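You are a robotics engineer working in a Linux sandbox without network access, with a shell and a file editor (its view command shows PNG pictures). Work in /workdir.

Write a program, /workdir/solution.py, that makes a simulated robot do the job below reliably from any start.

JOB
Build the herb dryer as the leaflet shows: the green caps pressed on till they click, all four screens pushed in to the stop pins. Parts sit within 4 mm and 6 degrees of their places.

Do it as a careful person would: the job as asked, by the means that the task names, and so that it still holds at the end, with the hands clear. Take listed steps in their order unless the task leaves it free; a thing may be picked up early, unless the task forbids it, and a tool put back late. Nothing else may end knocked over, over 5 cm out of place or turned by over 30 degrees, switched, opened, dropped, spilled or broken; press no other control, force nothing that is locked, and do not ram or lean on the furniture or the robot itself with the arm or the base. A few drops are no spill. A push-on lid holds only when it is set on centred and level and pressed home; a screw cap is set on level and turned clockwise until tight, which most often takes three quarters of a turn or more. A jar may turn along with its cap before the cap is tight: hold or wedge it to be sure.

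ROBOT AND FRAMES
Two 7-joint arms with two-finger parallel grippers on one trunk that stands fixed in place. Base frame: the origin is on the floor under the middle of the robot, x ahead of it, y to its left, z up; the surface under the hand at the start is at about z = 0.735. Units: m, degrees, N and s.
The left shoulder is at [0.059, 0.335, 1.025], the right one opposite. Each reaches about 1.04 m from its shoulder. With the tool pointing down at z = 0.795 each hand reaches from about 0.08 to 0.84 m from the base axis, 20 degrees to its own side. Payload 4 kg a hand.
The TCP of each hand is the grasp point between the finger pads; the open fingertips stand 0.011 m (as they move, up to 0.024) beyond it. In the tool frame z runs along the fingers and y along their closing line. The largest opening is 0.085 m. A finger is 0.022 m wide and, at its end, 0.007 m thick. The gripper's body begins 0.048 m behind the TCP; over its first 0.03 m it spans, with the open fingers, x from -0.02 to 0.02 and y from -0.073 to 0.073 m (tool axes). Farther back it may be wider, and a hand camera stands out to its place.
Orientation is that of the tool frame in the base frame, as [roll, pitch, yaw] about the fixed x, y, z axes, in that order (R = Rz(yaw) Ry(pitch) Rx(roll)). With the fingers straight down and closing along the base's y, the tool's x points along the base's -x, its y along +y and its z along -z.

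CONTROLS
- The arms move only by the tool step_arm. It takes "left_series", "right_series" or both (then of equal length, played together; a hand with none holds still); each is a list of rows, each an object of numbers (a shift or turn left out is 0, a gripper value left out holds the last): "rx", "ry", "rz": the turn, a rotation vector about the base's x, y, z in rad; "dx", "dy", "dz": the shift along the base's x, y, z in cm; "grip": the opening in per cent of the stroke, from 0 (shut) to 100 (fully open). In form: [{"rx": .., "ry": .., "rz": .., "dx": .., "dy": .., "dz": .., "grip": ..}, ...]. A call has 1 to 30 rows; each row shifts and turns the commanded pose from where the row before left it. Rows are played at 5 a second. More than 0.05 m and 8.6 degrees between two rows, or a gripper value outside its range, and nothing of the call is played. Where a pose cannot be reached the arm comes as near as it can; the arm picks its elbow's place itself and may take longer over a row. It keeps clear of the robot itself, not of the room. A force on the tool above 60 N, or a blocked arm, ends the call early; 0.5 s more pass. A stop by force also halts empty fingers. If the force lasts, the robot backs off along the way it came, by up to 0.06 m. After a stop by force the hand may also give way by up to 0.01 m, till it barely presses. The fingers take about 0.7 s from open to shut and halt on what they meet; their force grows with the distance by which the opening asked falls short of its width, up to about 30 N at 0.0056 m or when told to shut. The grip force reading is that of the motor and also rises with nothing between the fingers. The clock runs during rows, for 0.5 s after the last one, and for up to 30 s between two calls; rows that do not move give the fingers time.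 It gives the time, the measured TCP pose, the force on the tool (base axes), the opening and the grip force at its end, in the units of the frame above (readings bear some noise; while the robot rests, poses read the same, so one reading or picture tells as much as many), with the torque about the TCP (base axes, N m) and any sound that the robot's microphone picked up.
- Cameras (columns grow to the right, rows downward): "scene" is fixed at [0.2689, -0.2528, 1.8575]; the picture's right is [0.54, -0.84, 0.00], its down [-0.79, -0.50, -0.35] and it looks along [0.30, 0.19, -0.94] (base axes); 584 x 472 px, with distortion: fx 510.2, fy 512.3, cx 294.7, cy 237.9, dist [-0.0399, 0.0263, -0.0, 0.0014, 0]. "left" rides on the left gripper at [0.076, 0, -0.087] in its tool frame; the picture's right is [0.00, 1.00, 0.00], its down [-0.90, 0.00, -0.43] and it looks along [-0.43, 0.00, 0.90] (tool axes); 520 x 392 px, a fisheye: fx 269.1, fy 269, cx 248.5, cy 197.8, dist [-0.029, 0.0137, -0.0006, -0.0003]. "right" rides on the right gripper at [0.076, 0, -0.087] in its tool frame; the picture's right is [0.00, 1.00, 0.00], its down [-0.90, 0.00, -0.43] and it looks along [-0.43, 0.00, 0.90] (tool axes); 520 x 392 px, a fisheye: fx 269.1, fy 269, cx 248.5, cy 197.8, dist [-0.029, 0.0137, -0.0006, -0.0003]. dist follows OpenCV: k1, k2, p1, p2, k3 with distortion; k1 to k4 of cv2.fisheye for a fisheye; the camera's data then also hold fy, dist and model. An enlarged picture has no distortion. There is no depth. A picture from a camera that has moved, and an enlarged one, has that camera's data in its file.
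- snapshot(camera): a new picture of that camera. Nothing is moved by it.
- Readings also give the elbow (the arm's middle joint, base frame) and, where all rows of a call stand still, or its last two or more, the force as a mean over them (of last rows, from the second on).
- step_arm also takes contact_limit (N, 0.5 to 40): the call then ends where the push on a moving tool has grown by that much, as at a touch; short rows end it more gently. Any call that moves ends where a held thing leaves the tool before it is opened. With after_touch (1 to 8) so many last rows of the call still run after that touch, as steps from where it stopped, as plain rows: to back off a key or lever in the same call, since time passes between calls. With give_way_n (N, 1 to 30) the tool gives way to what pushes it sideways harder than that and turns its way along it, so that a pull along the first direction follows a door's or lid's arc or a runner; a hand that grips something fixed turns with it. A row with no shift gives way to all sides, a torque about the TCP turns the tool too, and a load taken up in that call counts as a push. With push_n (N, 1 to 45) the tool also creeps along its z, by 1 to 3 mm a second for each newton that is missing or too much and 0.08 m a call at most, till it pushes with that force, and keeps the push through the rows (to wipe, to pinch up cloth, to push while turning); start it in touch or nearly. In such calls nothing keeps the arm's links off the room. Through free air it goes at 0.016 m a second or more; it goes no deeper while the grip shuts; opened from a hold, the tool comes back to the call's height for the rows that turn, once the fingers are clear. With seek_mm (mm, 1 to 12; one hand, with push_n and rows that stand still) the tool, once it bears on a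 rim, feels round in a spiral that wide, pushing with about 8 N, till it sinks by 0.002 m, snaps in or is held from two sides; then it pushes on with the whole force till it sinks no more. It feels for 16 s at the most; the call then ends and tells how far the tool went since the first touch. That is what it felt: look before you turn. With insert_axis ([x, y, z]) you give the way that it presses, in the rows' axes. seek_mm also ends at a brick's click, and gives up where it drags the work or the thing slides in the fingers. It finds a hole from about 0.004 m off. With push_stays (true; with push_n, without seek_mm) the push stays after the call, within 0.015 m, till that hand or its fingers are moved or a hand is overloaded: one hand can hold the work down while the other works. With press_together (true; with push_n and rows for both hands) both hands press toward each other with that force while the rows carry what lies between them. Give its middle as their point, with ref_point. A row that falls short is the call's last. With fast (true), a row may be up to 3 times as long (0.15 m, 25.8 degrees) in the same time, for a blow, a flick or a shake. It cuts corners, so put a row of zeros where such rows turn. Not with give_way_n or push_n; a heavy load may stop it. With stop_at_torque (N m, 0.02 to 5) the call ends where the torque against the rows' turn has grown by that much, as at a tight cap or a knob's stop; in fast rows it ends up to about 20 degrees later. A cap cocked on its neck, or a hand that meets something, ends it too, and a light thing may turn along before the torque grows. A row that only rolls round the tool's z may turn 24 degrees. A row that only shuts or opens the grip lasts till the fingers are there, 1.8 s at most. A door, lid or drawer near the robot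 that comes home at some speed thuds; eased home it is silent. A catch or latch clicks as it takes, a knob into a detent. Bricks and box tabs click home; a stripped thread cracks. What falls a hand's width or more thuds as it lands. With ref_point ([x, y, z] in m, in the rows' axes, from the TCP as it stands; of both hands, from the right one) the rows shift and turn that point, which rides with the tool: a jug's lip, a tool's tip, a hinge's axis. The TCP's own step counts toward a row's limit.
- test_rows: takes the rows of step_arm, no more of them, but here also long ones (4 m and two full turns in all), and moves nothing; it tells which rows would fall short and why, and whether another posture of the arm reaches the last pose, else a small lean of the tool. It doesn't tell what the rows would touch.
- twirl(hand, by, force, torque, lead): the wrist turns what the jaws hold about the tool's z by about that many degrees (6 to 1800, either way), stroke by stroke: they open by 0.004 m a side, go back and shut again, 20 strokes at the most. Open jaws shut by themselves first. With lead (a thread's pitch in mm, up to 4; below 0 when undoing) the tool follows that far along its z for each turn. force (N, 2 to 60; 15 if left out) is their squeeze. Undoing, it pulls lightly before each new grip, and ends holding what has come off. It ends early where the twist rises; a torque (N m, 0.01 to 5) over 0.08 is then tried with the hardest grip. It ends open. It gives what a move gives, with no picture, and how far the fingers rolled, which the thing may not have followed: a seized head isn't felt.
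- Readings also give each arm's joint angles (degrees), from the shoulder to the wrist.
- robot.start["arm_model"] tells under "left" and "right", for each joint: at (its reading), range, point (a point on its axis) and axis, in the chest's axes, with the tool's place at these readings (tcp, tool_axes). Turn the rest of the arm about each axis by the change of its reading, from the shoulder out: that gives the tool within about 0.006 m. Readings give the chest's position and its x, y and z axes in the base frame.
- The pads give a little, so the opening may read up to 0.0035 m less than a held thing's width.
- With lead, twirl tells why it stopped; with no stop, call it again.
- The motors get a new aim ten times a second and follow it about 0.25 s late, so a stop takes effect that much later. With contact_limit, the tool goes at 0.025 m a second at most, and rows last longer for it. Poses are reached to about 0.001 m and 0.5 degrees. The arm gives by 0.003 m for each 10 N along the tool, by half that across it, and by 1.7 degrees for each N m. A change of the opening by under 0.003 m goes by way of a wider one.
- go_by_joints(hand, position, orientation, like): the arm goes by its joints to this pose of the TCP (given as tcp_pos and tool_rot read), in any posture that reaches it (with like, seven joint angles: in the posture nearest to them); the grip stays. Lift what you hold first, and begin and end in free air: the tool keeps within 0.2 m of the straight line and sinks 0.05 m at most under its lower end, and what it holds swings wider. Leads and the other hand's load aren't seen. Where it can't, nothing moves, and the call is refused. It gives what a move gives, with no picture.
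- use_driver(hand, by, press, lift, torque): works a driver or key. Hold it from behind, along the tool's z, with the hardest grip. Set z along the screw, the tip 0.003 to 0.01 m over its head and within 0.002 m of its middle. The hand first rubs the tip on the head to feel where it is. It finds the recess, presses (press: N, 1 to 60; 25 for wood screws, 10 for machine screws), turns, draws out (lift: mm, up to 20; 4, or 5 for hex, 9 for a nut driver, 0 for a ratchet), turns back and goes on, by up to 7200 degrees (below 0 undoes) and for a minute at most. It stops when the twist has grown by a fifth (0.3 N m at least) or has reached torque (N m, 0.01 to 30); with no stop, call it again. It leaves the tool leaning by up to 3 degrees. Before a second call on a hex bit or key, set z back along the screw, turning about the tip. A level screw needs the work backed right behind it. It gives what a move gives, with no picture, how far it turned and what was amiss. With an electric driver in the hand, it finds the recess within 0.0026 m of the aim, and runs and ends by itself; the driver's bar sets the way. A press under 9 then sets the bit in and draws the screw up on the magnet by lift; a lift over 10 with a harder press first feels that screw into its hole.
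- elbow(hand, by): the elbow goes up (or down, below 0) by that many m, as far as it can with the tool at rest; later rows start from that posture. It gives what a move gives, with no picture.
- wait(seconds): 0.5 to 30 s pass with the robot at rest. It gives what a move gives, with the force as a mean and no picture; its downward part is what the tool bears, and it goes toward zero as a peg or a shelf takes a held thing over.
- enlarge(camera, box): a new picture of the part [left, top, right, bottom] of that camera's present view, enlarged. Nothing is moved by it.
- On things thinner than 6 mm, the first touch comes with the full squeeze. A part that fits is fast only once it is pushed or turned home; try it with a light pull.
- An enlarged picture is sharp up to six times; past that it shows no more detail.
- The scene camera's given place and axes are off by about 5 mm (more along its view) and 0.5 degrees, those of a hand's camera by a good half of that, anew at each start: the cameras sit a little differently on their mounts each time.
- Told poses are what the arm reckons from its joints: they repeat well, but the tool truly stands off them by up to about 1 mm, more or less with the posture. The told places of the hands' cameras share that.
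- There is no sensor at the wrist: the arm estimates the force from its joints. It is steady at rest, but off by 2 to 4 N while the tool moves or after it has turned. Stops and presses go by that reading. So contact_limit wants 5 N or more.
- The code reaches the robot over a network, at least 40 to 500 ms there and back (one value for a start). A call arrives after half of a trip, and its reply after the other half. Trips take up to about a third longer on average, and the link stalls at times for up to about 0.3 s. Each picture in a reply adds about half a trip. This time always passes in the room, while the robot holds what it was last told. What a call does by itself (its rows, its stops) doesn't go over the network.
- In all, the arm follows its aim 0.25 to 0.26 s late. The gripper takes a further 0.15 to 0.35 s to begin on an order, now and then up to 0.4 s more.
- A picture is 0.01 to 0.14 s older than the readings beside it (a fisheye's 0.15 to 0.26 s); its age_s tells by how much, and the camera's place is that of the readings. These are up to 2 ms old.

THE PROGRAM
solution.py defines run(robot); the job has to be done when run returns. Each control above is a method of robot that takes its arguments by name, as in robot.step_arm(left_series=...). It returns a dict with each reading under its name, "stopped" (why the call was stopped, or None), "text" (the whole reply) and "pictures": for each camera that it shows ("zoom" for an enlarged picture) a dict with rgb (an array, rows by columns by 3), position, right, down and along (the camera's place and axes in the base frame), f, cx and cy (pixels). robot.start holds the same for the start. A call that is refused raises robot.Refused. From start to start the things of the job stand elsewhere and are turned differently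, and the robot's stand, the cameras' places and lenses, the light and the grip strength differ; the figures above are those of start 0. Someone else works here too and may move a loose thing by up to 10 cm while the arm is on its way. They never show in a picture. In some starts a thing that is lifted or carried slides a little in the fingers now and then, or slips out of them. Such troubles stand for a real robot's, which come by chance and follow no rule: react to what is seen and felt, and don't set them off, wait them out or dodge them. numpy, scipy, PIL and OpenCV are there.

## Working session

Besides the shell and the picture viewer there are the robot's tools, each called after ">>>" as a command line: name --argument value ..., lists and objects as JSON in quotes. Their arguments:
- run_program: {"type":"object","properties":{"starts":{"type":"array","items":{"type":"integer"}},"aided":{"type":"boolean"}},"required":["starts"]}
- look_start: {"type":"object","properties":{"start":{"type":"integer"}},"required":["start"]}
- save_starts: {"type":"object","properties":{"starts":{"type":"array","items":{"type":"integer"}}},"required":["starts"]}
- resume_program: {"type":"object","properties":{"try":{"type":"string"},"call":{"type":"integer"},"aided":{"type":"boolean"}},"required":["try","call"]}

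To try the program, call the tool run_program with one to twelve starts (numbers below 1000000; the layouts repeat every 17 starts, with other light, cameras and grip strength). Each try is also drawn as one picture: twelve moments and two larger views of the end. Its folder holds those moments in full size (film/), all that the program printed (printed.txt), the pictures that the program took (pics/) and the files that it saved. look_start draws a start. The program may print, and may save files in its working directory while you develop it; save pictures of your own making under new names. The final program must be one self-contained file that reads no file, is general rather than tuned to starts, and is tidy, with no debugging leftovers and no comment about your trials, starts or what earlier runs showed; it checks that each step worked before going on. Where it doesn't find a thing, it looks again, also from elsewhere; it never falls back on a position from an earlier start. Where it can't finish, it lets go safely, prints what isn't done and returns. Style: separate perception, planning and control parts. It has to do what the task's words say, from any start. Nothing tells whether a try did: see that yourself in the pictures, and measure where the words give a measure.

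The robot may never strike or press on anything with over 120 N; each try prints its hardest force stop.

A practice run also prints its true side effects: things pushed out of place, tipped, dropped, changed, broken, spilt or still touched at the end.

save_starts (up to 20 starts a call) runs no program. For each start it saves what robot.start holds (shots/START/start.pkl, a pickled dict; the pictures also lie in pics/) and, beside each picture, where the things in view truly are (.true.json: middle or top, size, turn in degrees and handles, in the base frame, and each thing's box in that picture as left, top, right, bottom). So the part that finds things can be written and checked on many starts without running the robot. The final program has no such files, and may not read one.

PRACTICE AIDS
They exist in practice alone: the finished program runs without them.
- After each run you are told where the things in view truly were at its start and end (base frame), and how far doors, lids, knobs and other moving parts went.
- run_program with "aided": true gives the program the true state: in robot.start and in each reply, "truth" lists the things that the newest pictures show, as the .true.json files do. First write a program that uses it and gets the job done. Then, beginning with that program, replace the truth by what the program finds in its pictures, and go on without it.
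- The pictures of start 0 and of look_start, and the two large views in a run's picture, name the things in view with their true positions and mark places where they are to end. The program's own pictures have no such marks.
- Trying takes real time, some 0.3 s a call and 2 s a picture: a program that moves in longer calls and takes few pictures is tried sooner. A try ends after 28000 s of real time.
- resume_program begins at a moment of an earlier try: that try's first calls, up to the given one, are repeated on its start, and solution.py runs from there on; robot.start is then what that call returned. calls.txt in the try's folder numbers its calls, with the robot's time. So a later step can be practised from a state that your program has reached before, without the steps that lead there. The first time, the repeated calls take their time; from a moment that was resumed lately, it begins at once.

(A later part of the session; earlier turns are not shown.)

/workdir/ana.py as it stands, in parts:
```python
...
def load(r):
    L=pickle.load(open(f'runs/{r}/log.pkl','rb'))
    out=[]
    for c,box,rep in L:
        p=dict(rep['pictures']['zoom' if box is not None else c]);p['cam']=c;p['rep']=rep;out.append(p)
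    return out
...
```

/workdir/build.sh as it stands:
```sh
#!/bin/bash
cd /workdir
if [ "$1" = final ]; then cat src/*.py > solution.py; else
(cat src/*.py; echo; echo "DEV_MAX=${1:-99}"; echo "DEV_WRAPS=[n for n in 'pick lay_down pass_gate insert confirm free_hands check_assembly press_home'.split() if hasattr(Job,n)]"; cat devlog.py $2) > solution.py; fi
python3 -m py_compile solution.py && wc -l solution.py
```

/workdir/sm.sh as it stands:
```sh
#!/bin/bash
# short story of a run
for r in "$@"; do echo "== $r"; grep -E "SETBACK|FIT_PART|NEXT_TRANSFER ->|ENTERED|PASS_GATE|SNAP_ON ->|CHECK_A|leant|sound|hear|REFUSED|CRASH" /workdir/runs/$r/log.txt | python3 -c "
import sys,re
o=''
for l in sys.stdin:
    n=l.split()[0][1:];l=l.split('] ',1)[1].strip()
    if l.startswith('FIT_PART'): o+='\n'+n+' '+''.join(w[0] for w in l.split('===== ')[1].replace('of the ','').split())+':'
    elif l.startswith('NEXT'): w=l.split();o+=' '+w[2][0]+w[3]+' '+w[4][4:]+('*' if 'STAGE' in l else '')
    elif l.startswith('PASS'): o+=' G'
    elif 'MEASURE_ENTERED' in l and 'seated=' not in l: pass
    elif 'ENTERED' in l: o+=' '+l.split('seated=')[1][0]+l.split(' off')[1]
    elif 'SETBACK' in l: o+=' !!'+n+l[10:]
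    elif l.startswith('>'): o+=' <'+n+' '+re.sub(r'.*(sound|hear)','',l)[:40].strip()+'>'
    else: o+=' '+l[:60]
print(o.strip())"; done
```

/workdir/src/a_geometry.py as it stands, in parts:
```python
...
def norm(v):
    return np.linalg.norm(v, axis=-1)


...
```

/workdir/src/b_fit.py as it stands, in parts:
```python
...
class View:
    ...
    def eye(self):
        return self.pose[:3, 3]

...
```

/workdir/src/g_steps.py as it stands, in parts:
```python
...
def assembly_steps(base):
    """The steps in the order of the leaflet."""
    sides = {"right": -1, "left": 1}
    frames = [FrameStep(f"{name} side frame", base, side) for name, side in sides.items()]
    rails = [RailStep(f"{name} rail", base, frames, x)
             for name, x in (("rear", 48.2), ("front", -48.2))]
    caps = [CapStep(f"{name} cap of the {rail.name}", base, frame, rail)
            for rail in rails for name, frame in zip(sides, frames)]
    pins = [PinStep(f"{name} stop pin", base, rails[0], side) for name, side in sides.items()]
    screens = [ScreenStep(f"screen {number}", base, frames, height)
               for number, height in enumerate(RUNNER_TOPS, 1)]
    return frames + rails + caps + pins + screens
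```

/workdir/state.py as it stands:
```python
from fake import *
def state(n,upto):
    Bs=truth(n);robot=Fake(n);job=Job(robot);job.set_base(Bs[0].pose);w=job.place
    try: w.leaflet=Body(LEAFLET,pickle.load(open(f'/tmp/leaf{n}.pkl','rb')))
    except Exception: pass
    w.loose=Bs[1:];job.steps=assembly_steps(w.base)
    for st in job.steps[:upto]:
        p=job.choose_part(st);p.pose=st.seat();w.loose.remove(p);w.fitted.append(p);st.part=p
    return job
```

```bash
cd /workdir && ./build.sh 5 && ls runs/017_start20/pics && python3 -c "
import cv2,glob,numpy as np
fs=[f for f in sorted(glob.glob('runs/017_start20/pics/*.png')) if '/000' not in f and 'scene' not in f]
print(fs)
ims=[cv2.imread(f) for f in fs][-4:]
cv2.imwrite('/tmp/o.png',np.vstack([np.hstack(ims[:2]),np.hstack(ims[2:4])]))"
```

```text
2370 solution.py
000_left.json
000_left.png
000_right.json
000_right.png
000_scene.json
000_scene.png
003_left.json
003_left.png
005_left.json
005_left.png
008_right.json
008_right.png
010_right.json
010_right.png
['runs/017_start20/pics/003_left.png', 'runs/017_start20/pics/005_left.png', 'runs/017_start20/pics/008_right.png', 'runs/017_start20/pics/010_right.png']
```

View /tmp/o.png

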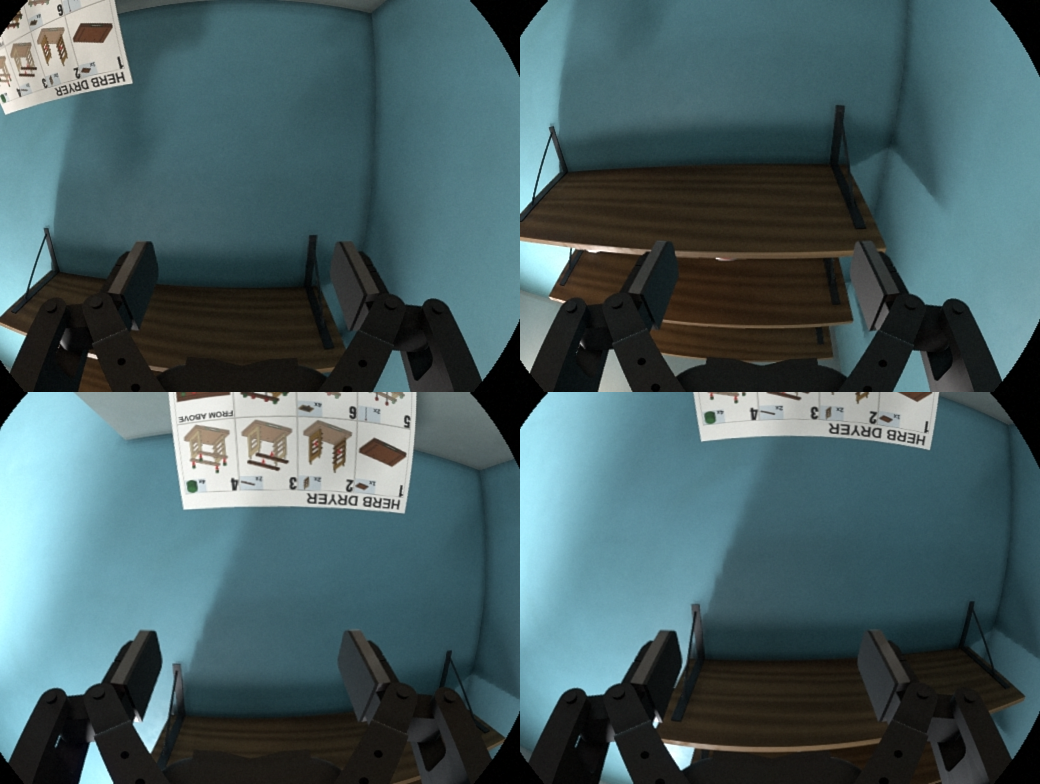

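```bash
cd /workdir && cat dev.py | head -60; sed -n 1,80p src/b_fit.py
```

```text
import glob,time
from ana import *
for f in sorted(glob.glob('/workdir/src/*.py')): exec(compile(open(f).read(),f,'exec'))
def told(p):
    T=np.eye(4);T[:3,:3]=Rotation.from_matrix(np.array([p['right'],p['down'],p['along']]).T).as_matrix();T[:3,3]=p['position'];return T
FAR=Body(CAP,shift(9,9,9))
def draw(view,bodies,others=(),s=2,gamma=0.7,text=''):
    im=(255*(view.rgb[...,::-1]/255)**gamma).astype(np.uint8);im=cv2.resize(im,None,fx=s,fy=s,interpolation=cv2.INTER_CUBIC)
    for b in bodies:
        pr=EdgeProbes(b,[view],[o for o in others if o is not b],0.001)
        if not len(pr.points): continue
        o,st=pr.nearest_edges();ok=(st>0.3)&(np.abs(o)<2.5*np.hypot(0.4*pr.pixel,0.00012))
        for u,k in zip((view.project(pr.points)+0.5)*s-0.5,ok): cv2.circle(im,tuple(int(round(a*16)) for a in u),16,(0,255,0) if k else (0,0,255),-1,cv2.LINE_AA,4)
    cv2.putText(im,text,(5,25),0,0.7,(0,255,255),2)
    return im
def pp(T): return f"{np.round(T[:3,3]*1000,2)} {np.round(Rotation.from_matrix(T[:3,:3]).as_euler('xyz',degrees=True),2)}"
import json
def truth_bodies(things):
    out=[]
    for t in things:
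        c=np.array(t['centre']);P=shift(*c)@turn('z',t['yaw']+90);n=t['name']
        if n=='dryer base': b=Body(BASE,P@shift(0,0,0.013))
        elif n=='gauze screen': b=Body(SCREEN,P@shift(0.012,0,-0.008))
        elif n=='top rail': b=Body(RAIL,P@turn('y',-t['tilt']))
        elif n=='green cap': b=Body(CAP,P@turn('y',t['tilt']))
        elif n=='stop pin': b=Body(PIN,P@shift(0,0,-0.0955))
        elif n=='side frame': b=Body(FRAME,P@turn('z',180)@shift(0,-0.0067,-0.093)@turn('x',-1.28))
        else: continue
        b.tilt=t['tilt'];out.append(b)
    return out
def truth(s):
    T={}
    for c in ['scene','left','right']:
        for t in json.load(open(f'/workdir/shots/{s%17}/pics/000_{c}.true.json'))['things']: T[(t['name'],tuple(t['centre']))]=t
    return truth_bodies([T[k] for k in sorted(T)])
def start(s): return pickle.load(open(f'/workdir/shots/{s}/start.pkl','rb'))
def start_views(s):
    st=start(s)
    return [View(st['pictures'][h],told(st['pictures'][h]),Body(gripper(0.085),shift(*st[h+'_tcp_pos'])@turn('xyz',st[h+'_tool_rot'])),wood_tint(st['pictures'][h]['rgb'])) for h in HANDS]


# ======================================================================================
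# Perception
# ======================================================================================

Fit = namedtuple("Fit", "pose support covariance")

# Ranges of redness and of yellowness, counted from the colour of the work board.
COLOURS = {"brown": ((0.08, 0.33), (-0.35, 0.6)), "yellow": ((-0.2, 0.05), (0.06, 2)),
           "green": ((-9, -0.3), (-0.12, 2)), "red": ((0.5, 9), (-2, 2)),
           "white": ((-0.07, 0.06), (-0.4, -0.12))}


def sample(image, pixels):
    pixels = pixels.astype(np.float32)
    return cv2.remap(image, pixels[..., 0], pixels[..., 1], cv2.INTER_CUBIC)


def tint(rgb):
    """Redness and yellowness; neither changes much with shade."""
    red, green, blue = np.moveaxis(np.log(np.maximum(rgb, 0) + 4.0), -1, 0)
    return np.stack([red - green - 0.45 * (green - blue), green - blue], axis=-1)


def wood_tint(rgb):
    """The tint of the pale wood, which is the commonest yellowish thing in a wide picture."""
    tints = tint(cv2.blur(np.asarray(rgb, np.float32), (3, 3)))[np.mean(rgb, axis=-1) > 50]
    return np.median(tints[tints[:, 1] > np.percentile(tints[:, 1], 97) - 0.25], axis=0)


def has_colour(tints, name):
    low, high = np.transpose(COLOURS[name])
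    return np.all((tints > low) & (tints < high), axis=-1)


def contrast(rgb, blur):
    """Relative slopes of brightness and of two colour differences, along columns and rows."""
    mix = np.array([[1, 1, 1], [3, -3, 0], [1.5, 1.5, -3]], np.float32) / 3
    image = cv2.GaussianBlur(rgb @ mix.T, (0, 0), blur)
    level = np.maximum(cv2.GaussianBlur(image[..., 0], (0, 0), 4 * blur + 4), 0)[..., None] + 15
    gain = 2.5 * np.hypot(blur, 1) / 8 / level
    return [(cv2.Sobel(image, -1, *order) * gain).astype(np.float32) for order in ((1, 0), (0, 1))]


def edge_response(slopes, across):
    """How clearly (0 to 1) the slopes show an edge that lies across the given direction."""
    u, v = across[..., :1], across[..., 1:]
    strength = np.maximum(norm(u * slopes[0] + v * slopes[1])
                          - norm(v * slopes[0] - u * slopes[1]), 0)
    return strength / (strength + 0.15)


class View:
    """A picture with the camera's pose, the gripper that stands in it and the board's tint."""

    def __init__(self, picture, pose, hand, board_tint):
        self.rgb = np.asarray(picture["rgb"], np.float32)
        self.focal, self.centre = picture["f"], np.array([picture["cx"], picture["cy"]])
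        self.fisheye = picture["dist"] if picture.get("model") == "fisheye" else None
        self.size = np.array(self.rgb.shape[1::-1])
        self.pose, self.hand, self.board_tint = pose, hand, board_tint
        self._slopes = {}

    @property
    def eye(self):
        return self.pose[:3, 3]

    def project(self, points):
        local = apply(inv(self.pose), points)
        if self.fisheye is None:
            return self.focal * local[..., :2] / np.maximum(local[..., 2:], 1e-3) + self.centre
        angle = np.arctan2(norm(local[..., :2]), local[..., 2])
        radius = angle * np.polyval([*self.fisheye[::-1], 1], np.minimum(angle, 1.3) ** 2)
        return self.focal * radius[..., None] * unit(local[..., :2]) + self.centre

    def contains(self, points):
        pixels = self.project(points)
        return np.all((pixels > 3) & (pixels < self.size - 4), axis=-1)
```

```bash
cd /workdir && cat > /tmp/tri.py <<'EOF'
import json,cv2,numpy as np
def ray(f,u,v):
    j=json.load(open(f'/workdir/runs/017_start20/pics/{f}.json'))
    K=np.array([[j['f'],0,j['cx']],[0,j.get('fy',j['f']),j['cy']],[0,0,1]])
    x,y=cv2.fisheye.undistortPoints(np.array([[[u,v]]],float),K,np.array(j['dist'])).ravel()
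    d=x*np.array(j['right'])+y*np.array(j['down'])+np.array(j['along'])
    return np.array(j['position']),d/np.linalg.norm(d)
def tri(*r):
    A=0;b=0
    for p,d in r:
        M=np.eye(3)-np.outer(d,d);A=A+M;b=b+M@p
    return np.linalg.solve(A,b).round(3)
print('left bracket low',tri(ray('003_left',313,237),ray('005_left',320,106),ray('010_right',451,210),ray('008_right',449,260)))
print('right bracket low',tri(ray('003_left',47,229),ray('005_left',32,127),ray('010_right',175,213),ray('008_right',178,272)))
print('left front corner',tri(ray('003_left',345,366),ray('005_left',366,248),ray('010_right',504,303)))
print('right front corner',tri(ray('003_left',0,323),ray('010_right',140,340)))
EOF
python3 /tmp/tri.py
```

```text
left bracket low [1.019 0.379 1.381]
right bracket low [ 1.023 -0.491  1.382]
left front corner [0.693 0.407 1.542]
right front corner [ 0.703 -0.514  1.55 ]
```

```bash
cd /workdir && cat t10.py; cat t24.py; cat ed.py; python3 lg.py 016_start20 40 58 'fit #|truth| J ' | cut -c1-600;  python3 lg.py 016_start19 188 345 'fit #|truth| J |rows|LINE_UP|PASS|POST' | cut -c1-500
```

```text
from state import *
n,k=int(sys.argv[1]),int(sys.argv[2])
job=state(n,k);st=job.steps[k];P=job.planner
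parts=[p for p in job.place.loose if p.shape is st.shape]
part=parts[int(sys.argv[4])] if len(sys.argv)>4 else job.choose_part(st)
print(pp(part.pose),'near',[(b.shape.name,round(float(b.distance(part.surface,0.05).min()*1000))) for b in job.place.bodies(part) if b.distance(part.surface,0.05).min()<0.04])
goal=Station(P,part,st.seat(),st.way);src=Station(P,part,part.pose,UP*(0.07 if part.shape in IN_HOLDERS else 0.045))
for g in grasps_of(part.shape):
    o=[]
    for arm in job.arms:
        a=src.reach(arm,g);b=goal.reach(arm,g)
        j,c=goal._postures(arm,g)
        o+=[a and round(float(a.cost),1),b and round(float(b.cost),1),int(np.isfinite(c.min(1,initial=np.inf)).sum())]
    if o[1] or o[4] if sys.argv[3]=='g' else o[0] or o[3]: print(pp(g.pose),g.area,g.sight,o)
"""grasp planning under pose noise and for lying parts"""
from state import *
mode=sys.argv[1];rng=np.random.default_rng(int(sys.argv[2]))
def plan(job,st,part):
    P=job.planner;up=part.shape in IN_HOLDERS and part.pose[2,2]>0.9;t=time.time();o=[]
    for k in range(4):
        goal=job.seat_station(part,st);src=Station(P,part,part.pose,UP*(0.07 if up else 0.045))
        try: m=P.next_transfer(part,src,goal)
        except Setback: o.append('NONE');break
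        o.append(describe(part,m)+f's{m.grasp.sight:.1f}')
        if m.station is goal: break
        part.pose=m.place.pose
    return ' '.join(o)+f'({time.time()-t:.0f}s)'
shape,k={'pin':(PIN,8),'frame':(FRAME,0),'rail':(RAIL,2),'screen':(SCREEN,10),'cap':(CAP,4)}[mode]
for trial in range(int(sys.argv[3])):
    n=rng.integers(17);kk=k+rng.integers(KIT[shape]);job=state(n,kk);st=job.steps[kk];part=job.choose_part(st);w=job.place
    for a in job.arms: a.swing_to(job.planner.parking[a])
    while 1:
        x,y=rng.uniform(-.2,.12),rng.uniform(-.48,.48);ri=rng.integers(len(shape.rests));yaw=rng.uniform(0,360)
        part.pose=w.top_of(w.board)@shift(x,y)@turn('z',yaw)@shape.lying(shape.rests[ri])
        if w.board.distance(part.surface-0.004*UP,0.02).min()>0: part.pose=shift(z=-0.009)@part.pose
        if clearance([b for b in w.bodies(part) if b.shape not in(BOARD,TABLE)],part.surface,0.02).min()>0.003: break
    gap=clearance([b for b in w.bodies(part) if b.shape not in(BOARD,TABLE)],part.surface,0.09).min()
    print(n,st.name,f'({x:.2f},{y:.2f}) yaw{yaw:.0f} rest{ri} gap{gap*1000:.0f}',plan(job,st,part),flush=True)
def edit(path,*pairs):
    s=open(path).read()
    for a,b in zip(pairs[::2],pairs[1::2]):
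        if isinstance(a,tuple):
            i=s.index(a[0]);j=s.index(a[1],i) if a[1] else len(s);s=s[:i]+b+s[j:]
        else:
            assert s.count(a)==1,(path,s.count(a),a);s=s.replace(a,b)
    open(path,'w').write(s)
42 r J (409.6 -214.1 1071.5) F(1 2 -1) gap85.1
45 r J (450.6 -524.9 1071.4) F(-1 0 0) gap85.1
48 r J (616.7 -619.8 1155.9) F(-1 2 1) gap85.1
49 r J (723.3 -564.0 1384.3) F(-2 2 3) gap85.1
50 r J (735.9 -421.2 1529.7) F(1 1 -4) gap84.8
51 r J (662.3 -359.5 1427.2) F(-1 4 3) gap85.1
52 r J (536.8 -416.3 1231.2) F(0 1 1) gap85.1
53 r J (339.8 -524.2 1080.4) F(-2 1 3) gap85.1
54 l J (445.3 370.3 1070.8) F(-2 -1 -2) gap85.1
56 SURVEY -missing [] leaflet (667.2 -225.8 741.9)(-0.2 30.5 6.2) frame(480 -419 837) frame(479 248 838) pin(365 -426 840) pin(366 256 840) screen(488 -300 752) screen(487 130 752) screen(333 130 752) screen(334 -300 751) rail(263 -104 749) rail(262 -104 743) cap(585 -541 744) cap(489 -466 753) cap(353 403 745) cap(318 362 745)
56 FIT_PART ===== right frame
56 INSPECT 
57 l J (299.4 356.1 1079.9) F(2 1 -4) gap85.1
58 r J (469.5 -401.3 1012.6) F(-1 -1 0) gap85.1
188 SETBACK in pick the rail is not where it was
188 FREE_HANDS 
188 SURVEY 
189 l J (505.5 17.9 887.1) F(1 -2 -1) gap36.1
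190 l J (776.2 34.6 1177.9) F(2 0 1) gap36.1
191 l J (799.1 177.3 1130.4) F(-1 2 3) gap36.1
192 l J (611.3 145.9 1071.5) F(0 1 0) gap36.1
196 l J (651.3 455.8 1071.6) F(0 2 0) gap85.1
199 l J (753.6 549.7 1237.3) F(-2 3 2) gap85.1
200 l J (802.2 502.0 1444.1) F(-1 3 1) gap85.1
201 l J (788.7 359.3 1529.3) F(0 1 2) gap85.1
202 l J (709.6 288.0 1423.3) F(0 1 4) gap85.1
203 l J (552.2 340.0 1244.5) F(1 -1 1) gap85.1
204 l J (299.3 456.0 1079.5) F(1 -1 1) gap85.1
205 r J (464.3 -298.2 1172.0) F(-2 -2 -1) gap25.2
206 r J (603.8 -141.9 1069.4) F(-1 0 -1) gap25.2
210 r J (643.2 -451.9 1069.8) F(-2 0 0) gap85.1
212 SURVEY -missing [] leaflet (882.7 74.7 746.0)(-0.8 30.9 -5.0) pin(564 -324 841) pin(567 356 840) screen(723 229 752) screen(715 -208 752) screen(534 230 752) screen(533 -199 751) rail(452 4 748) cap(668 505 744) cap(704 -375 755) cap(707 466 744) cap(621 -475 744) rail(567 19 751)
212 FIT_PART ===== rear rail
212 INSPECT 
213 r J (654.1 -208.2 1045.4) F(-2 1 -2) gap85.1
214 r J (542.9 -8.4 913.5) F(-1 -1 0) gap85.1
217 r J (525.9 -55.2 986.1) F(-4 -1 -1) gap85.1
218 r J (552.4 -67.0 893.4) F(-4 0 -2) gap85.1
220 INSPECT -(568.0 20.1 749.5)(0 -0.1 -1.0)
220 NEXT_TRANSFER 
220 SETBACK in next_transfer no grasp brings the rail to its place
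220 FREE_HANDS 
220 SURVEY 
221 r J (539.6 -63.8 1004.5) F(-4 1 0) gap85.1
222 r J (603.6 -141.3 1070.0) F(-2 -2 -1) gap85.1
225 r J (643.5 -451.9 1069.8) F(-1 0 -2) gap85.1
228 r J (550.0 -397.1 1159.0) F(0 -1 -1) gap85.1
229 r J (419.1 -407.2 1181.6) F(-2 -1 -1) gap85.1
230 r J (299.5 -424.1 1080.1) F(-2 -1 -1) gap85.1
231 l J (480.7 317.8 1187.5) F(1 0 1) gap85.1
232 l J (611.2 146.2 1071.2) F(-1 2 0) gap85.1
235 l J (644.4 483.8 1069.9) F(1 1 1) gap85.1
237 SURVEY -missing [] leaflet (882.7 74.7 746.0)(-0.8 30.9 -5.0) pin(564 -324 841) pin(567 356 841) screen(722 229 752) screen(715 -207 751) screen(534 230 752) screen(533 -199 751) rail(452 4 750) cap(668 504 745) cap(704 -374 754) cap(707 466 745) cap(621 -475 744) rail(567 19 750)
237 FIT_PART ===== rear rail
237 INSPECT 
238 l J (606.4 259.2 987.3) F(0 2 1) gap85.1
239 l J (483.4 113.8 872.9) F(1 0 1) gap85.1
242 l J (428.6 32.4 914.1) F(0 1 -1) gap85.1
244 INSPECT -(451.1 3.8 744.8)(-0.1 -27.9 -0.1)
244 NEXT_TRANSFER 
244 NEXT_TRANSFER -left 28/90>0/-90 area105 cost8.9 (0 0 24.9)(180.0 0 90.0) STAGE (511.5 16.2 749.5)(0 0 179.9)
244 PICK 
246 l J (417.9 3.5 806.6) F(-2 4 0) gap29.1
256 l J (482.6 73.8 831.3) F(2 -5 -2) gap19.9
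257 l J (512.0 16.0 814.1) F(4 -5 -2) gap19.9
257 LAY_DOWN 
262 INSPECT 
263 l J (477.7 28.5 914.2) F(-1 1 0) gap36.1
266 l J (497.6 101.7 893.3) F(-1 -1 1) gap36.1
268 INSPECT -(511.5 16.2 749.5)(0 0 -179.8)
268 NEXT_TRANSFER 
268 NEXT_TRANSFER -left 30v/90>30v/90 area125 cost10.4 (0 12.5 21.6)(180.0 30.0 90.0)
268 PICK 
270 l J (501.5 71.3 883.1) F(1 0 -1) gap36.1
271 l J (511.6 50.8 809.8) F(1 -1 2) gap36.1
281 l J (522.1 -16.1 896.2) F(0 0 0) gap19.9
282 l J (614.0 -11.3 1016.4) F(1 -2 0) gap19.9
283 l J (719.0 30.3 990.5) F(0 -2 1) gap19.9
283 INSERT 
284 r J (444.8 -279.2 1105.5) F(-3 -1 0) gap85.1
285 r J (531.5 55.7 1121.8) F(-2 0 1) gap85.1
286 r J (545.6 165.2 849.7) F(-4 -1 -1) gap85.1
287 r J (563.6 45.8 926.5) F(-4 0 0) gap85.1
332 MEASURE_ENTERED 
332 MEASURE_ENTERED -seen=True (720.1 15.2 921.7)(0 0.4 -0.1) ENTERED seated=True off(0.4 0.6 -0.5)(0 0.4 -0.1)
332 FIT_PART ===== front rail
332 INSPECT 
333 r J (555.5 102.2 880.4) F(-4 1 0) gap85.1
334 r J (549.0 -126.9 1096.4) F(-3 0 0) gap85.1
335 r J (300.1 -424.1 1079.4) F(-3 0 0) gap85.1
336 l J (649.4 33.9 976.6) F(1 0 -1) gap35.6
337 l J (575.5 33.1 916.9) F(1 1 -3) gap35.6
340 l J (485.3 -11.0 893.3) F(-2 2 -2) gap35.6
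342 INSPECT -(567.7 19.6 749.5)(0 0 -0.9)
342 NEXT_TRANSFER 
342 SETBACK in next_transfer no grasp brings the rail to its place
342 FREE_HANDS 
342 SURVEY 
343 l J (539.8 32.3 972.0) F(0 0 -2) gap35.6
344 l J (583.1 84.1 1032.1) F(-1 2 -2) gap35.6
345 l J (611.1 145.9 1071.3) F(-1 4 -1) gap35.6
```

```bash
cd /workdir && ./sm.sh 016_start17 016_start30 016_start28 016_start33 | sed 's/stopped in row [0-9]* (\w* hand): t//g; s/SNAP_ON -> //g; s/cap of the //g' | cut -c1-600
```

```text
== 016_start17
71 rsf: r1/-0>0/0 462 G T(1.4 0.2 2.1)(-0.1 -0.2 -0.2)
125 lsf: l1/0>0/0 462 G T(0.3 0.2 1.0)(1.4 -0.4 0.0)
182 rr: r15v/90>15v/-89 110 G G T(0.0 -0.0 0.7)(-0.3 0.6 -0.3)
256 fr: r15v/-90>15v/-90 168 G G T(-1.9 2.2 -0.9)(-0.4 -0.6 1.5)
337 rcrr: r30v/-90>60^/-60 154* r24/177>15v/-135 205 !!379 pick the green cap is not where it was
403 rcrr: r15v/15>15v/135 264 G right rear rail False
460 rcrr: r0/120>90v/90 230 G !!599 pass_gate the green cap does not go in
648 rcrr: l30v/-60>30v/150 202 G <687 d: snap> right rear rail True
690 lcrr: l15v/105>15v/135 264 G <737 d: snap> left rear rail True
740 rcfr: r0/-75>0/-90 287 G <787 d: snap > right front rail True
791 lcfr: r15v/119>75^/-15 182 G <835 d: snap> left front rail True
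849 rsp: r31v/-134>30v/-135 177 G G T(0.6 -0.1 0.5)(-0.3 -0.2 0.0)
920 lsp: l31v/60>30v/135 177 G G T(1.8 -1.5 -0.1)(0.2 -0.1 -0.0)
994 s1: l30v/-180>30v/-180 169 G T(2.0 -0.8 -0.3)(-0.1 -0.1 0.1)
1044 s2: r15^/-0>15^/0 118 G T(1.4 -0.4 0.2)(0.5 0.6 -0.2)
1102 s3: l15^/0>15^/0 217 G T(-0.0 -2.9 1.3)(-0.2 0.0 -0.0)
1157 s4: r30^/99>30^/0 169 REFUSED go_by_joints it found no way there; nothing moved {' G T(0.8 1.5 0.7)(0.6 0.4 0.4) CHECK_ASSEMBLY
1226 lsf: T(0.2 -0.1 0.5)(0.1 0.2 0.1)
1239 s1: T(1.9 -0.7 -0.3)(0.2 0.0 0.4)
1252 s2: T(2.7 -0.6 -0.1)(0.1 -0.1 -0.3)
1270 s3: T(2.1 -0.4 0.3)(0.1 -0.2 -0.3)
== 016_start30
56 rsf: r1/0>0/0 462 G T(-0.4 0.4 0.9)(-0.1 0.1 0.0)
112 lsf: l1/0>0/0 462 G T(-0.1 -0.2 1.0)(0.2 0.1 -0.0)
167 rr: l0/90>0/90 210 G G T(0.8 -0.9 -0.2)(0.1 0.3 0.1)
250 fr: l0/87>0/90 210 G G T(0.6 -0.2 0.1)(-0.0 -0.0 0.2)
325 rcrr: r6^/31>75^/105 182 !!340 pick the green cap is not where it was
359 rcrr: r15v/-0>15v/150 264 G <401 d: snap> right rear rail True
404 lcrr: l0/30>0/-0 287 G <444 d: snap> left rear rail True
447 rcfr: r7v/-1>30^/120 221* l1/-135>0/180 287 G right front rail False G left front rail False
588 rcfr: l15v/60>15v/60 264 G right front rail False G <652 d: snap h> left front rail True
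656 rcfr: !!656 fit_part no green cap that fits is in sight
679 rcfr: r15^/109>75v/-15 182 G <719 d: snap> right front rail True
731 rsp: r29v/61>29v/180 177 G G T(0.2 0.3 0.5)(-0.2 -0.3 -0.0)
802 lsp: l16^/-120>15^/-60 224 G G T(-0.8 -0.0 0.4)(0.8 0.3 -0.0)
869 s1: r30v/180>30v/-180 169 G T(1.4 -1.0 -0.2)(-0.0 -0.1 0.2)
922 s2: r15^/-0>15^/0 118 G T(1.7 0.4 0.2)(0.2 -0.2 0.3)
976 s3: r15^/0>15^/0 247 G T(1.8 -0.0 -0.1)(0.2 -0.2 -0.2)
1036 s4: l30^/-0>30^/0 169 G T(1.9 0.1 -0.3)(0.1 0.3 -0.1) CHECK_ASSEMBLY
1105 rsf: T(-0.2 0.5 0.7)(0.0 0.2 -0.0)
1119 lsf: T(0.7 -0.9 0.9)(-0.2 -0.0 -0.5)
1134 s2: T(1.4 0.2 -0.1)(0.0 0.0 0.3)
== 016_start28
73 rsf: r1/-0>0/-0 462 G T(0.7 0.3 1.0)(0.0 -0.1 -0.2)
126 lsf: l1/0>0/-0 462 G T(0.5 0.3 1.0)(1.8 -0.0 -0.1)
182 rr: r15v/90>15v/-90 110 G G T(-0.2 0.1 0.5)(-0.3 -0.9 -0.4)
257 fr: r0/92>0/90 168 G G T(0.5 -0.1 -0.3)(-0.2 -0.4 0.4)
336 rcrr: r15v/-90>15v/-120 253 G right rear rail False G <402 d: snap> right front rail True
405 rcrr: r15v/-75>15v/-105 264 G <444 d: snap> right rear rail True
447 lcrr: l30v/-165>30v/180 204 G left rear rail False G <516 d: snap> left front rail True
519 lcrr: l15v/90>15v/135 205 G <565 d: snap> left rear rail True
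581 rsp: r32v/59>30v/165 177 G !!739 pass_gate the stop pin does not go in
775 rsp: r2/119>2/150 250* r28v/151>60^/-29 149 !!820 pick the fingers did not close on the stop pin
838 rsp: r1/149>2/150 180* r28v/152>60^/-29 149 !!884 pick the fingers did not close on the stop pin
903 rsp: r4v/-29>2/-30 216* r28v/149>60^/-29 149 G G T(-0.4 -3.2 0.8)(1.1 -0.7 0.0)UNSEEN !!993 inspect the left arm has no free path
1014 rsp: T(-0.1 -0.3 -0.0)(0.4 0.1 -0.0)
1026 lsp: l29v/-91>30v/165 177 G G T(-1.6 -1.0 1.0)(0.3 -0.4 0.0)
1097 s1: r30v/180>30v/180 169 G T(1.6 1.0 -0.4)(0.2 -0.1 -0.3)
1149 s2: l30^/-0>30^/-0 169 G T(1.8 -0.3 0.6)(0.0 -0.1 -0.3)
1211 s3: l15^/0>15^/-0 217 G T(2.0 0.3 0.5)(-0.3 -0.0 -0.4)
1263 s4: l15^/-2>15^/-120 217* l45^/60>45^/-0 168 G T(2.9 0.6 -0.1)(-0.4 -0.0 -0.2) CHECK_ASSEMBLY
1361 s2: T(1.9 -1.4 -0.2)(0.1 0.0 -0.5)
== 016_start33
52 rsf: r1/-0>0/-0 462 G T(-0.0 0.1 0.9)(-0.1 -0.1 0.2)
107 lsf: l1/-0>0/-0 462 G T(0.1 -0.4 0.9)(0.1 0.1 -0.1)
165 rr: r0/90>0/90 210 G G T(0.6 -0.3 0.1)(-0.0 0.4 0.1)
239 fr: r15v/90>15v/90 168 G G T(0.5 0.1 0.2)(-0.2 -1.4 -0.1)
311 rcrr: r0/15>0/60 287 G <349 d: snap> right rear rail True
352 lcrr: l15v/180>15v/180 264 G left rear rail False G <418 d: snap> left front rail True
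421 lcrr: l30v/-90>60^/60 154* l0/-120>90v/-90 230 G <498 d: snap> left rear rail True
501 rcfr: r0/-45>0/30 287 G <540 d: snap> right front rail True
553 rsp: r14v/46>15v/165 224 G G T(-2.0 -2.6 0.2)(1.1 -0.9 -0.0)
621 lsp: l29v/-90>29v/-179 177 G G T(0.2 0.4 0.3)(0.2 -0.5 -0.0)
691 s1: l30v/180>30v/180 169 G T(2.4 0.0 -0.5)(-0.1 -0.3 -0.1)
745 s2: r15^/-0>15^/-0 118 G T(1.9 -0.4 -0.9)(0.9 -0.4 0.2)
795 s3: r15^/-0>15^/-0 217 G T(1.5 0.6 1.0)(-1.6 0.3 -0.7)
848 s4: r15v/-0>15v/30 217* !!869 pick the hand met something on its way to the screen
889 s4: r15v/-0>15v/30 217* l45^/30>45^/-0 168 G T(2.2 -0.2 0.2)(-0.2 -0.2 -0.3) CHECK_ASSEMBLY
987 rsf: T(0.1 0.6 1.0)(0.1 0.1 0.1)
999 s3: T(1.6 0.6 -0.1)(0.0 0.1 -0.0)
```

```bash
cd /workdir && python3 lg.py 016_start28 590 645 ' J ' | cut -c1-170 | grep -v "T frame\|T rail\|T cap\|T screen"
```

```text
590 r J (461.4 -450.0 1004.5) F(1 -2 2) gap33.9
591 r J (529.1 -396.3 983.7) F(-1 -1 2) gap33.9
593 #323 pin s0.90 (511.6 -433.4 743.2)(1.2 -2.3 -136.9) d(-2.1 1.1 0)(0.5 0.9 -16.8)
594 r rows5(2.8 -12.6 -15.2) L7.0 (531.9 -409.4 968.7) F(0 0 0) gap33.9
595 r rows7(-10.3 -10.0 -22.8) L7.0 (521.0 -419.0 946.0) F(0 0 0) gap33.9
596 r rows1(0 0 0) grip0 (521.0 -418.9 946.0) F(1 -1 0) gap17.2
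598 T pin (515 -425 910) -90.0 1
598 r rows12(0.1 0 70.0) (520.9 -418.3 1016.3) F(0 -1 -1) gap17.2
599 T pin (515 -425 909) -90.0 1
600 #324 pin s0.90 (513.1 -427.9 812.8)(0.2 -1.0 -137.0) d(0.8 2.8 0.1)(1.8 -0.1 0.1)
600 #325 pin s0.97 (515.6 -425.4 811.4)(0.1 1.6 -136.7) d(0.3 2.3 -1.3)(3.7 -1.9 0.4)
601 T pin (655 -228 1139) -8.0 15
601 r J (631.4 -241.3 1242.4) F(0 1 -2) gap17.2
602 T pin (666 -120 1042) 32.0 3
602 r J (661.5 -117.5 1148.9) F(2 2 -3) gap17.2
602 INSERT 
602 POST_WATCHER 
603 l J (351.4 401.9 1068.6) F(-2 -3 3) gap34.7
604 l J (495.3 261.5 1040.2) F(-3 -2 3) gap34.7
605 l J (435.1 -91.2 952.4) F(0 -3 1) gap34.7
605 POST_WATCHER -2 angle 67
605 PASS_GATE 
611 LINE_UP 
611 #326 rail s0.97 (669.9 -83.6 921.8)(0.1 -0.2 -0.3) d(0.2 0.8 0.1)(0.1 -0.2 0.1)
611 #327 rail s0.00 (669.7 -84.4 921.8)(0 0 -0.4) d(0 0 0)(0 0 0)
611 #329 rail s0.96 (669.9 -83.6 921.8)(0 0 -0.3) d(-0.1 0 0)(0 0 0.1)
611 LINE_UP -(0 -0.1 0) None
611 #330 pin s0.86 (666.8 -120.4 947.2)(-0.7 0.8 -15.1) d(-1.2 -0.8 1.4)(-0.8 1.1 0.1)
611 #331 pin s0.93 (662.4 -119.6 943.9)(-0.9 4.1 -14.8) d(-0.3 -1.1 -2.1)(-0.1 4.3 0.4)
612 T pin (668 -119 1033) 32.0 3
612 r rows4(0.1 1.0 -9.4) L7.0 (661.9 -116.3 1139.2) F(0 -1 0) gap17.2
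618 LINE_UP 
618 #332 rail s0.97 (669.7 -83.7 921.8)(0.1 -0.3 -0.2) d(-0.2 -0.1 0)(0.1 -0.3 0.1)
618 LINE_UP -(0 0 0) None
618 #336 pin s0.86 (668.7 -119.5 937.7)(-0.6 0.4 -15.2) d(-1.4 -0.8 1.3)(-0.7 1.2 0.1)
618 #337 pin s0.91 (665.1 -118.7 934.3)(-0.8 3.4 -14.9) d(-0.1 -1.2 -2.3)(0 4.1 0.4)
619 T pin (668 -118 1026) 32.0 2
619 r rows2(-0.3 0 -6.8) L7.0 (661.1 -116.4 1132.9) F(0 0 -1) gap17.2
620 T pin (668 -117 1024) 31.0 3
620 r rows8(0.1 0 -9.1) L7.0 (661.6 -115.9 1131.1) F(1 0 1) gap17.2 TOUCH8
621 T pin (667 -118 1024) 31.0 3
621 r rows7(-0.1 -0.3 -7.4) L7.0 (661.0 -115.8 1130.9) F(1 0 1) gap17.2 TOUCH7
627 #338 pin s0.89 (668.3 -118.6 929.3)(-0.4 0.3 -15.3) d(-1.5 -0.6 1.4)(-0.5 1.2 0.1)
627 #339 pin s0.90 (663.6 -117.6 926.1)(-0.6 3.6 -15.0) d(-0.7 -0.8 -2.0)(0.2 4.5 0.4)
628 T pin (667 -119 1033) 31.0 3
628 r rows3(0.1 -0.6 9.0) (661.1 -116.6 1139.9) F(0 0 -1) gap17.2
634 LINE_UP 
634 #340 rail s0.97 (669.8 -83.7 921.9)(0.2 -0.3 -0.3) d(0.1 0 0.1)(0.2 -0.3 0)
634 LINE_UP -(0 0 0) None
634 #344 pin s0.86 (668.5 -119.0 938.0)(-0.4 0.3 -15.3) d(-1.3 -0.5 1.4)(-0.5 1.2 0.1)
634 #345 pin s0.89 (665.1 -118.3 934.5)(-0.5 3.3 -15.0) d(0.2 -0.8 -2.3)(0.2 4.1 0.4)
635 T pin (668 -118 1025) 31.0 3
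635 r rows2(0.5 0.2 -7.3) L7.0 (662.3 -116.2 1132.0) F(0 0 1) gap17.2
636 T pin (668 -118 1024) 31.0 3
636 r rows8(-0.2 -0.1 -8.9) L7.0 (661.3 -116.1 1131.0) F(-1 0 0) gap17.2 TOUCH8
637 r rows7(0.3 -0.2 -7.4) L7.0 (661.9 -116.5 1130.9) F(1 1 1) gap17.2 TOUCH7
643 #346 pin s0.88 (669.2 -117.9 928.9)(-0.1 0.5 -15.3) d(-1.7 -0.4 1.2)(-0.3 1.5 0.1)
643 #347 pin s0.90 (664.3 -116.8 925.9)(-0.2 3.8 -15.1) d(-1.3 -0.5 -2.0)(0.4 4.7 0.4)
644 T pin (667 -118 1032) 32.0 3
644 r rows3(0.4 0.3 8.1) (661.8 -115.8 1138.5) F(0 0 0) gap17.2
```

```bash
cd /workdir && cat rep.py t19.py; sed -n 80,220p src/b_fit.py; python3 t19.py 016_start28 327 337
```

```text
"""python3 rep.py RUN fitids... -> /tmp/o.png overlays"""
from dev import *
import sys,dev
SH={v.name:v for v in list(vars(dev).values()) if isinstance(v,Shape)}
@functools.lru_cache(None)
def fits(run):
    out={};f=open(f'/workdir/runs/{run}/fits.pkl','rb')
    try:
        while 1: r=pickle.load(f);out[r['id']]=r
    except (EOFError,pickle.UnpicklingError): return out
@functools.lru_cache(None)
def picmap(run):
    calls=[int(l.split()[0]) for l in open(f'/workdir/runs/{run}/calls.txt') if 'snapshot' in l or 'enlarge' in l]
    files=sorted((f for f in glob.glob(f'/workdir/runs/{run}/pics/*.png') if '/000_' not in f),key=lambda f:int(f.split('/')[-1].split('_')[0]))
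    return dict(zip(calls,files))
def picfile(run,tag): return f'/workdir/runs/{run}/pics/{tag}.png' if tag.startswith('000_') else picmap(run)[int(tag.split('_')[0])]
def views_of(run,r):
    V=[]
    for tag,meta,pose,hp,gap,bt in r['views']:
        rgb=cv2.imread(picfile(run,tag))[...,::-1]
        v=View(dict(meta,rgb=rgb),pose,Body(gripper(abs(gap)),hp),bt);v.tag=tag;V.append(v)
    return V
def case(run,i):
    r=fits(run)[i];return r,Body(SH[r['shape']],r['out']),views_of(run,r),[Body(SH[n] if n!='gripper' else gripper(abs(min(r['views'],key=lambda v:np.abs(v[3]-p).sum())[4])),p) for n,p in r['others'] if n!='wall']
def tiles(run,i,size=500,body=None,plain=False,pad=1.15):
    r,b,V,O=case(run,i);b=body or b;out=[]
    for v in V:
        if v.sees(b.surface,O).mean()<0.1: continue
        px=np.clip(v.project(b.surface),0,v.size);c=(px.min(0)+px.max(0))/2;h=np.ptp(px,axis=0).max()/2*pad+8
        s=size/(2*h);im=draw(v,[] if plain else [b],O,s=s)
        im=cv2.warpAffine(im,np.c_[np.eye(2),size/2-c*s],(size,size))
        cv2.putText(im,f"#{i} {v.tag} s{r['support']:.2f}",(4,16),0,0.5,(0,255,255),1);out.append(im)
    return out
if __name__=='__main__':
    T=[t for i in sys.argv[2:] for t in tiles(sys.argv[1],int(i))]
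    mont(T,'/tmp/o.png',min(len(T),3 if len(T)!=4 else 2))
from rep import *
T=[]
for i in sys.argv[2:]:
    r,b,V,O=case(sys.argv[1],int(i))
    for v in V: T.append(cv2.resize(draw(v,[b],O,s=1.0,text=f"#{i} {v.tag} s{r['support']:.2f}"),(600,600)))
mont(T,'/tmp/o.png',2)

    def sees(self, points, bodies):
        """Tells which points are in the picture and hidden by neither the bodies nor the hand."""
        seen = self.contains(points)
        for body in bodies_near([self.hand, *bodies], np.vstack([points, self.eye]), 0):
            seen[seen] = ~body.hides(points[seen], self.eye)
        return seen

    def slopes(self, blur):
        if blur not in self._slopes:
            self._slopes[blur] = contrast(self.rgb, blur)
        return self._slopes[blur]

    def colours(self, points):
        """The mean colour of a few pixels around each point."""
        patch = self.project(points)[:, None] + ring(0, 0, 0, 1.2, 6)[1:, :2]
        return sample(self.rgb, patch).mean(1)


class EdgeProbes:
    """Short scans across the edges that a body should show, `reach` to either side.

    points: where each scan crosses its edge; normals: the direction in space that it measures;
    pixel: what one pixel spans there; response: the edge strength (0 to 1) along the scan."""

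    STEPS = 24

    def __init__(self, body, views, others, reach):
        scans = [self._scan(body, view, others, reach) for view in views]
        self.points, self.normals, self.pixel, self.step, self.response = (
            np.concatenate(column) for column in zip(*scans))

    def _scan(self, body, view, others, reach):
        spacing = max(0.5 * MM, 0.8 * norm(body.middle - view.eye) / view.focal)
        points, tangents = body.edge_points(view.eye, min(spacing, MM), view.contains)
        seen = view.sees(points, others)
        points, tangents = points[seen], tangents[seen]
        if not len(points):
            return points, points, np.zeros(0), np.zeros(0), np.zeros((0, 2 * self.STEPS + 1))
        normals = unit(np.cross(tangents, points - view.eye))
        pixels = view.project(points)
        across = unit(view.project(points + 1e-4 * tangents) - pixels)[:, ::-1] * (1, -1)
        scale = np.sum((view.project(points + 1e-4 * normals) - pixels) * across, axis=1) / 1e-4
        pixel = 1 / np.abs(scale)
        step = np.maximum(reach, 3 * pixel) / self.STEPS
        offsets = np.outer(step * scale, np.arange(-self.STEPS, self.STEPS + 1))
        scan = pixels[:, None] + offsets[..., None] * across[:, None]
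        blur = 0.9 * 2 ** np.clip(np.round(np.log2(np.median(step / pixel))), 0, 3)
        slopes = [sample(image, scan) for image in view.slopes(blur)]
        return points, normals, pixel, step, edge_response(slopes, across[:, None])

    def jacobian(self, frame):
        """How far each edge moves along its normal for a twist of the body about the frame."""
        normals = self.normals @ frame[:3, :3]
        return np.c_[normals, np.cross(apply(inv(frame), self.points), normals)]

    def best_twist(self, frame, spread):
        """Searches the twists within the spread for the one that lays most edges on edges."""
        rng = np.random.default_rng(0)
        moves = (self.jacobian(frame) / self.step[:, None]).astype(np.float32)
        rows = np.arange(len(moves))
        best = np.zeros((1, 6))
        for width, blur in ((1.0, 3.0), (0.4, 2.0), (0.2, 1.2), (0.1, 0.8), (0.04, 0.8)):
            response = cv2.GaussianBlur(self.response, (15, 1), blur)
            response[:, 0] = response[:, -1] = response.mean(1)
            twists = best[rng.integers(len(best), size=1500)]
            twists = np.vstack([best, twists + rng.normal(size=twists.shape) * spread * width])
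            columns = (twists.astype(np.float32) @ moves.T + self.STEPS + 0.5).astype(np.int32)
            score = response[rows, np.clip(columns, 0, 2 * self.STEPS)].mean(1)
            score -= 0.001 * np.sum((twists / spread) ** 2, axis=1)
            best = twists[np.argsort(-score)[:25]]
        return best[0]

    def nearest_edges(self):
        """The offset and the strength of the clearest edge near the middle of each scan."""
        before, here, after = self.response[:, :-2], self.response[:, 1:-1], self.response[:, 2:]
        columns = np.arange(1 - self.STEPS, self.STEPS)
        peaks = np.where((here > before) & (here >= after), here, 0)
        best = np.argmax(peaks / (1 + (2.5 * columns / self.STEPS) ** 2), axis=1)
        at = np.arange(len(best)), best
        between = (after[at] - before[at]) / np.maximum(2 * here[at] - before[at] - after[at], 1e-6)
        return (columns[best] + np.clip(between / 2, -1, 1)) * self.step, peaks[at]


def leeway(mm, degrees):
    """The spread of a twist: shifts along and turns about a frame's three axes."""
    return np.r_[np.ones(3) * mm * MM, np.ones(3) * np.radians(degrees)]


def fit_body(body, views, others, spread, frame=None):
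    """Moves a body, by about the spread at most, till its edges lie on those in the views.

    The spread is taken about the frame (the body's own if left out); the other bodies may hide
    edges. An outline may seem to swell a little, so its size says little about its distance. The
    result's support is the share of the expected edges that were found."""
    frame = body.pose if frame is None else frame
    twist, unseen = np.zeros(6), Fit(body.pose, 0.0, np.diag(spread ** 2))

    def moved():
        return Body(body.shape, frame @ from_twist(twist) @ inv(frame) @ body.pose)

    def probe(reach):
        return EdgeProbes(moved(), views, others, reach)

    probes = probe(MM)
    if len(probes.points) < 20:
        return unseen
    reach = np.clip(2.5 * np.percentile(norm(probes.jacobian(frame) * spread), 80), 2 * MM, 0.04)
    search = spread
    while reach > 1.9 * MM and len((probes := probe(reach)).points) >= 20:
        twist = to_twist(from_twist(probes.best_twist(frame, search)) @ from_twist(twist))
        reach, search = reach / 3, search / 3
    for reach in (2 * MM, 1.2 * MM, 0.8 * MM, 0.8 * MM):
        probes = probe(reach)
        if len(probes.points) < 20:
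            return unseen
        offsets, strength = probes.nearest_edges()
        swell = np.sum(probes.normals * unit(probes.points - moved().middle), axis=1)
        jacobian, change = np.c_[probes.jacobian(frame), swell], np.zeros(7)
        prior = np.r_[spread, 0.25 * MM] ** -2
        noise = np.hypot(0.4 * probes.pixel, 0.12 * MM)
        for slack in (3.0, 2.0, 1.5, 1.5):
            misfit = (offsets - jacobian @ change) / (slack * noise)
            weights = strength ** 2 / (1 + misfit ** 2) / noise ** 2 * 0.2
            normal = jacobian.T @ (weights[:, None] * jacobian) + np.diag(prior)
            change = inv(normal) @ (jacobian.T @ (weights * offsets) - np.r_[twist, 0] * prior)
        twist = to_twist(from_twist(change[:6]) @ from_twist(twist))
    support = np.mean((strength > 0.3) & (np.abs(offsets - jacobian @ change) < 2.5 * noise))
    return Fit(moved().pose, support, inv(normal[:6, :6]))


def fit_warily(body, views, others, narrow, wide, frame):
    """Fits within the narrow spread, or within the wide one where that does clearly better.
    Gives the fit and whether it took the wide spread."""
    fit = fit_body(body, views, others, narrow, frame)
    other = fit_body(body, views, others, wide, frame) if fit.support < 0.92 else fit
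    return (other, True) if other.support > fit.support + 0.08 else (fit, False)
```

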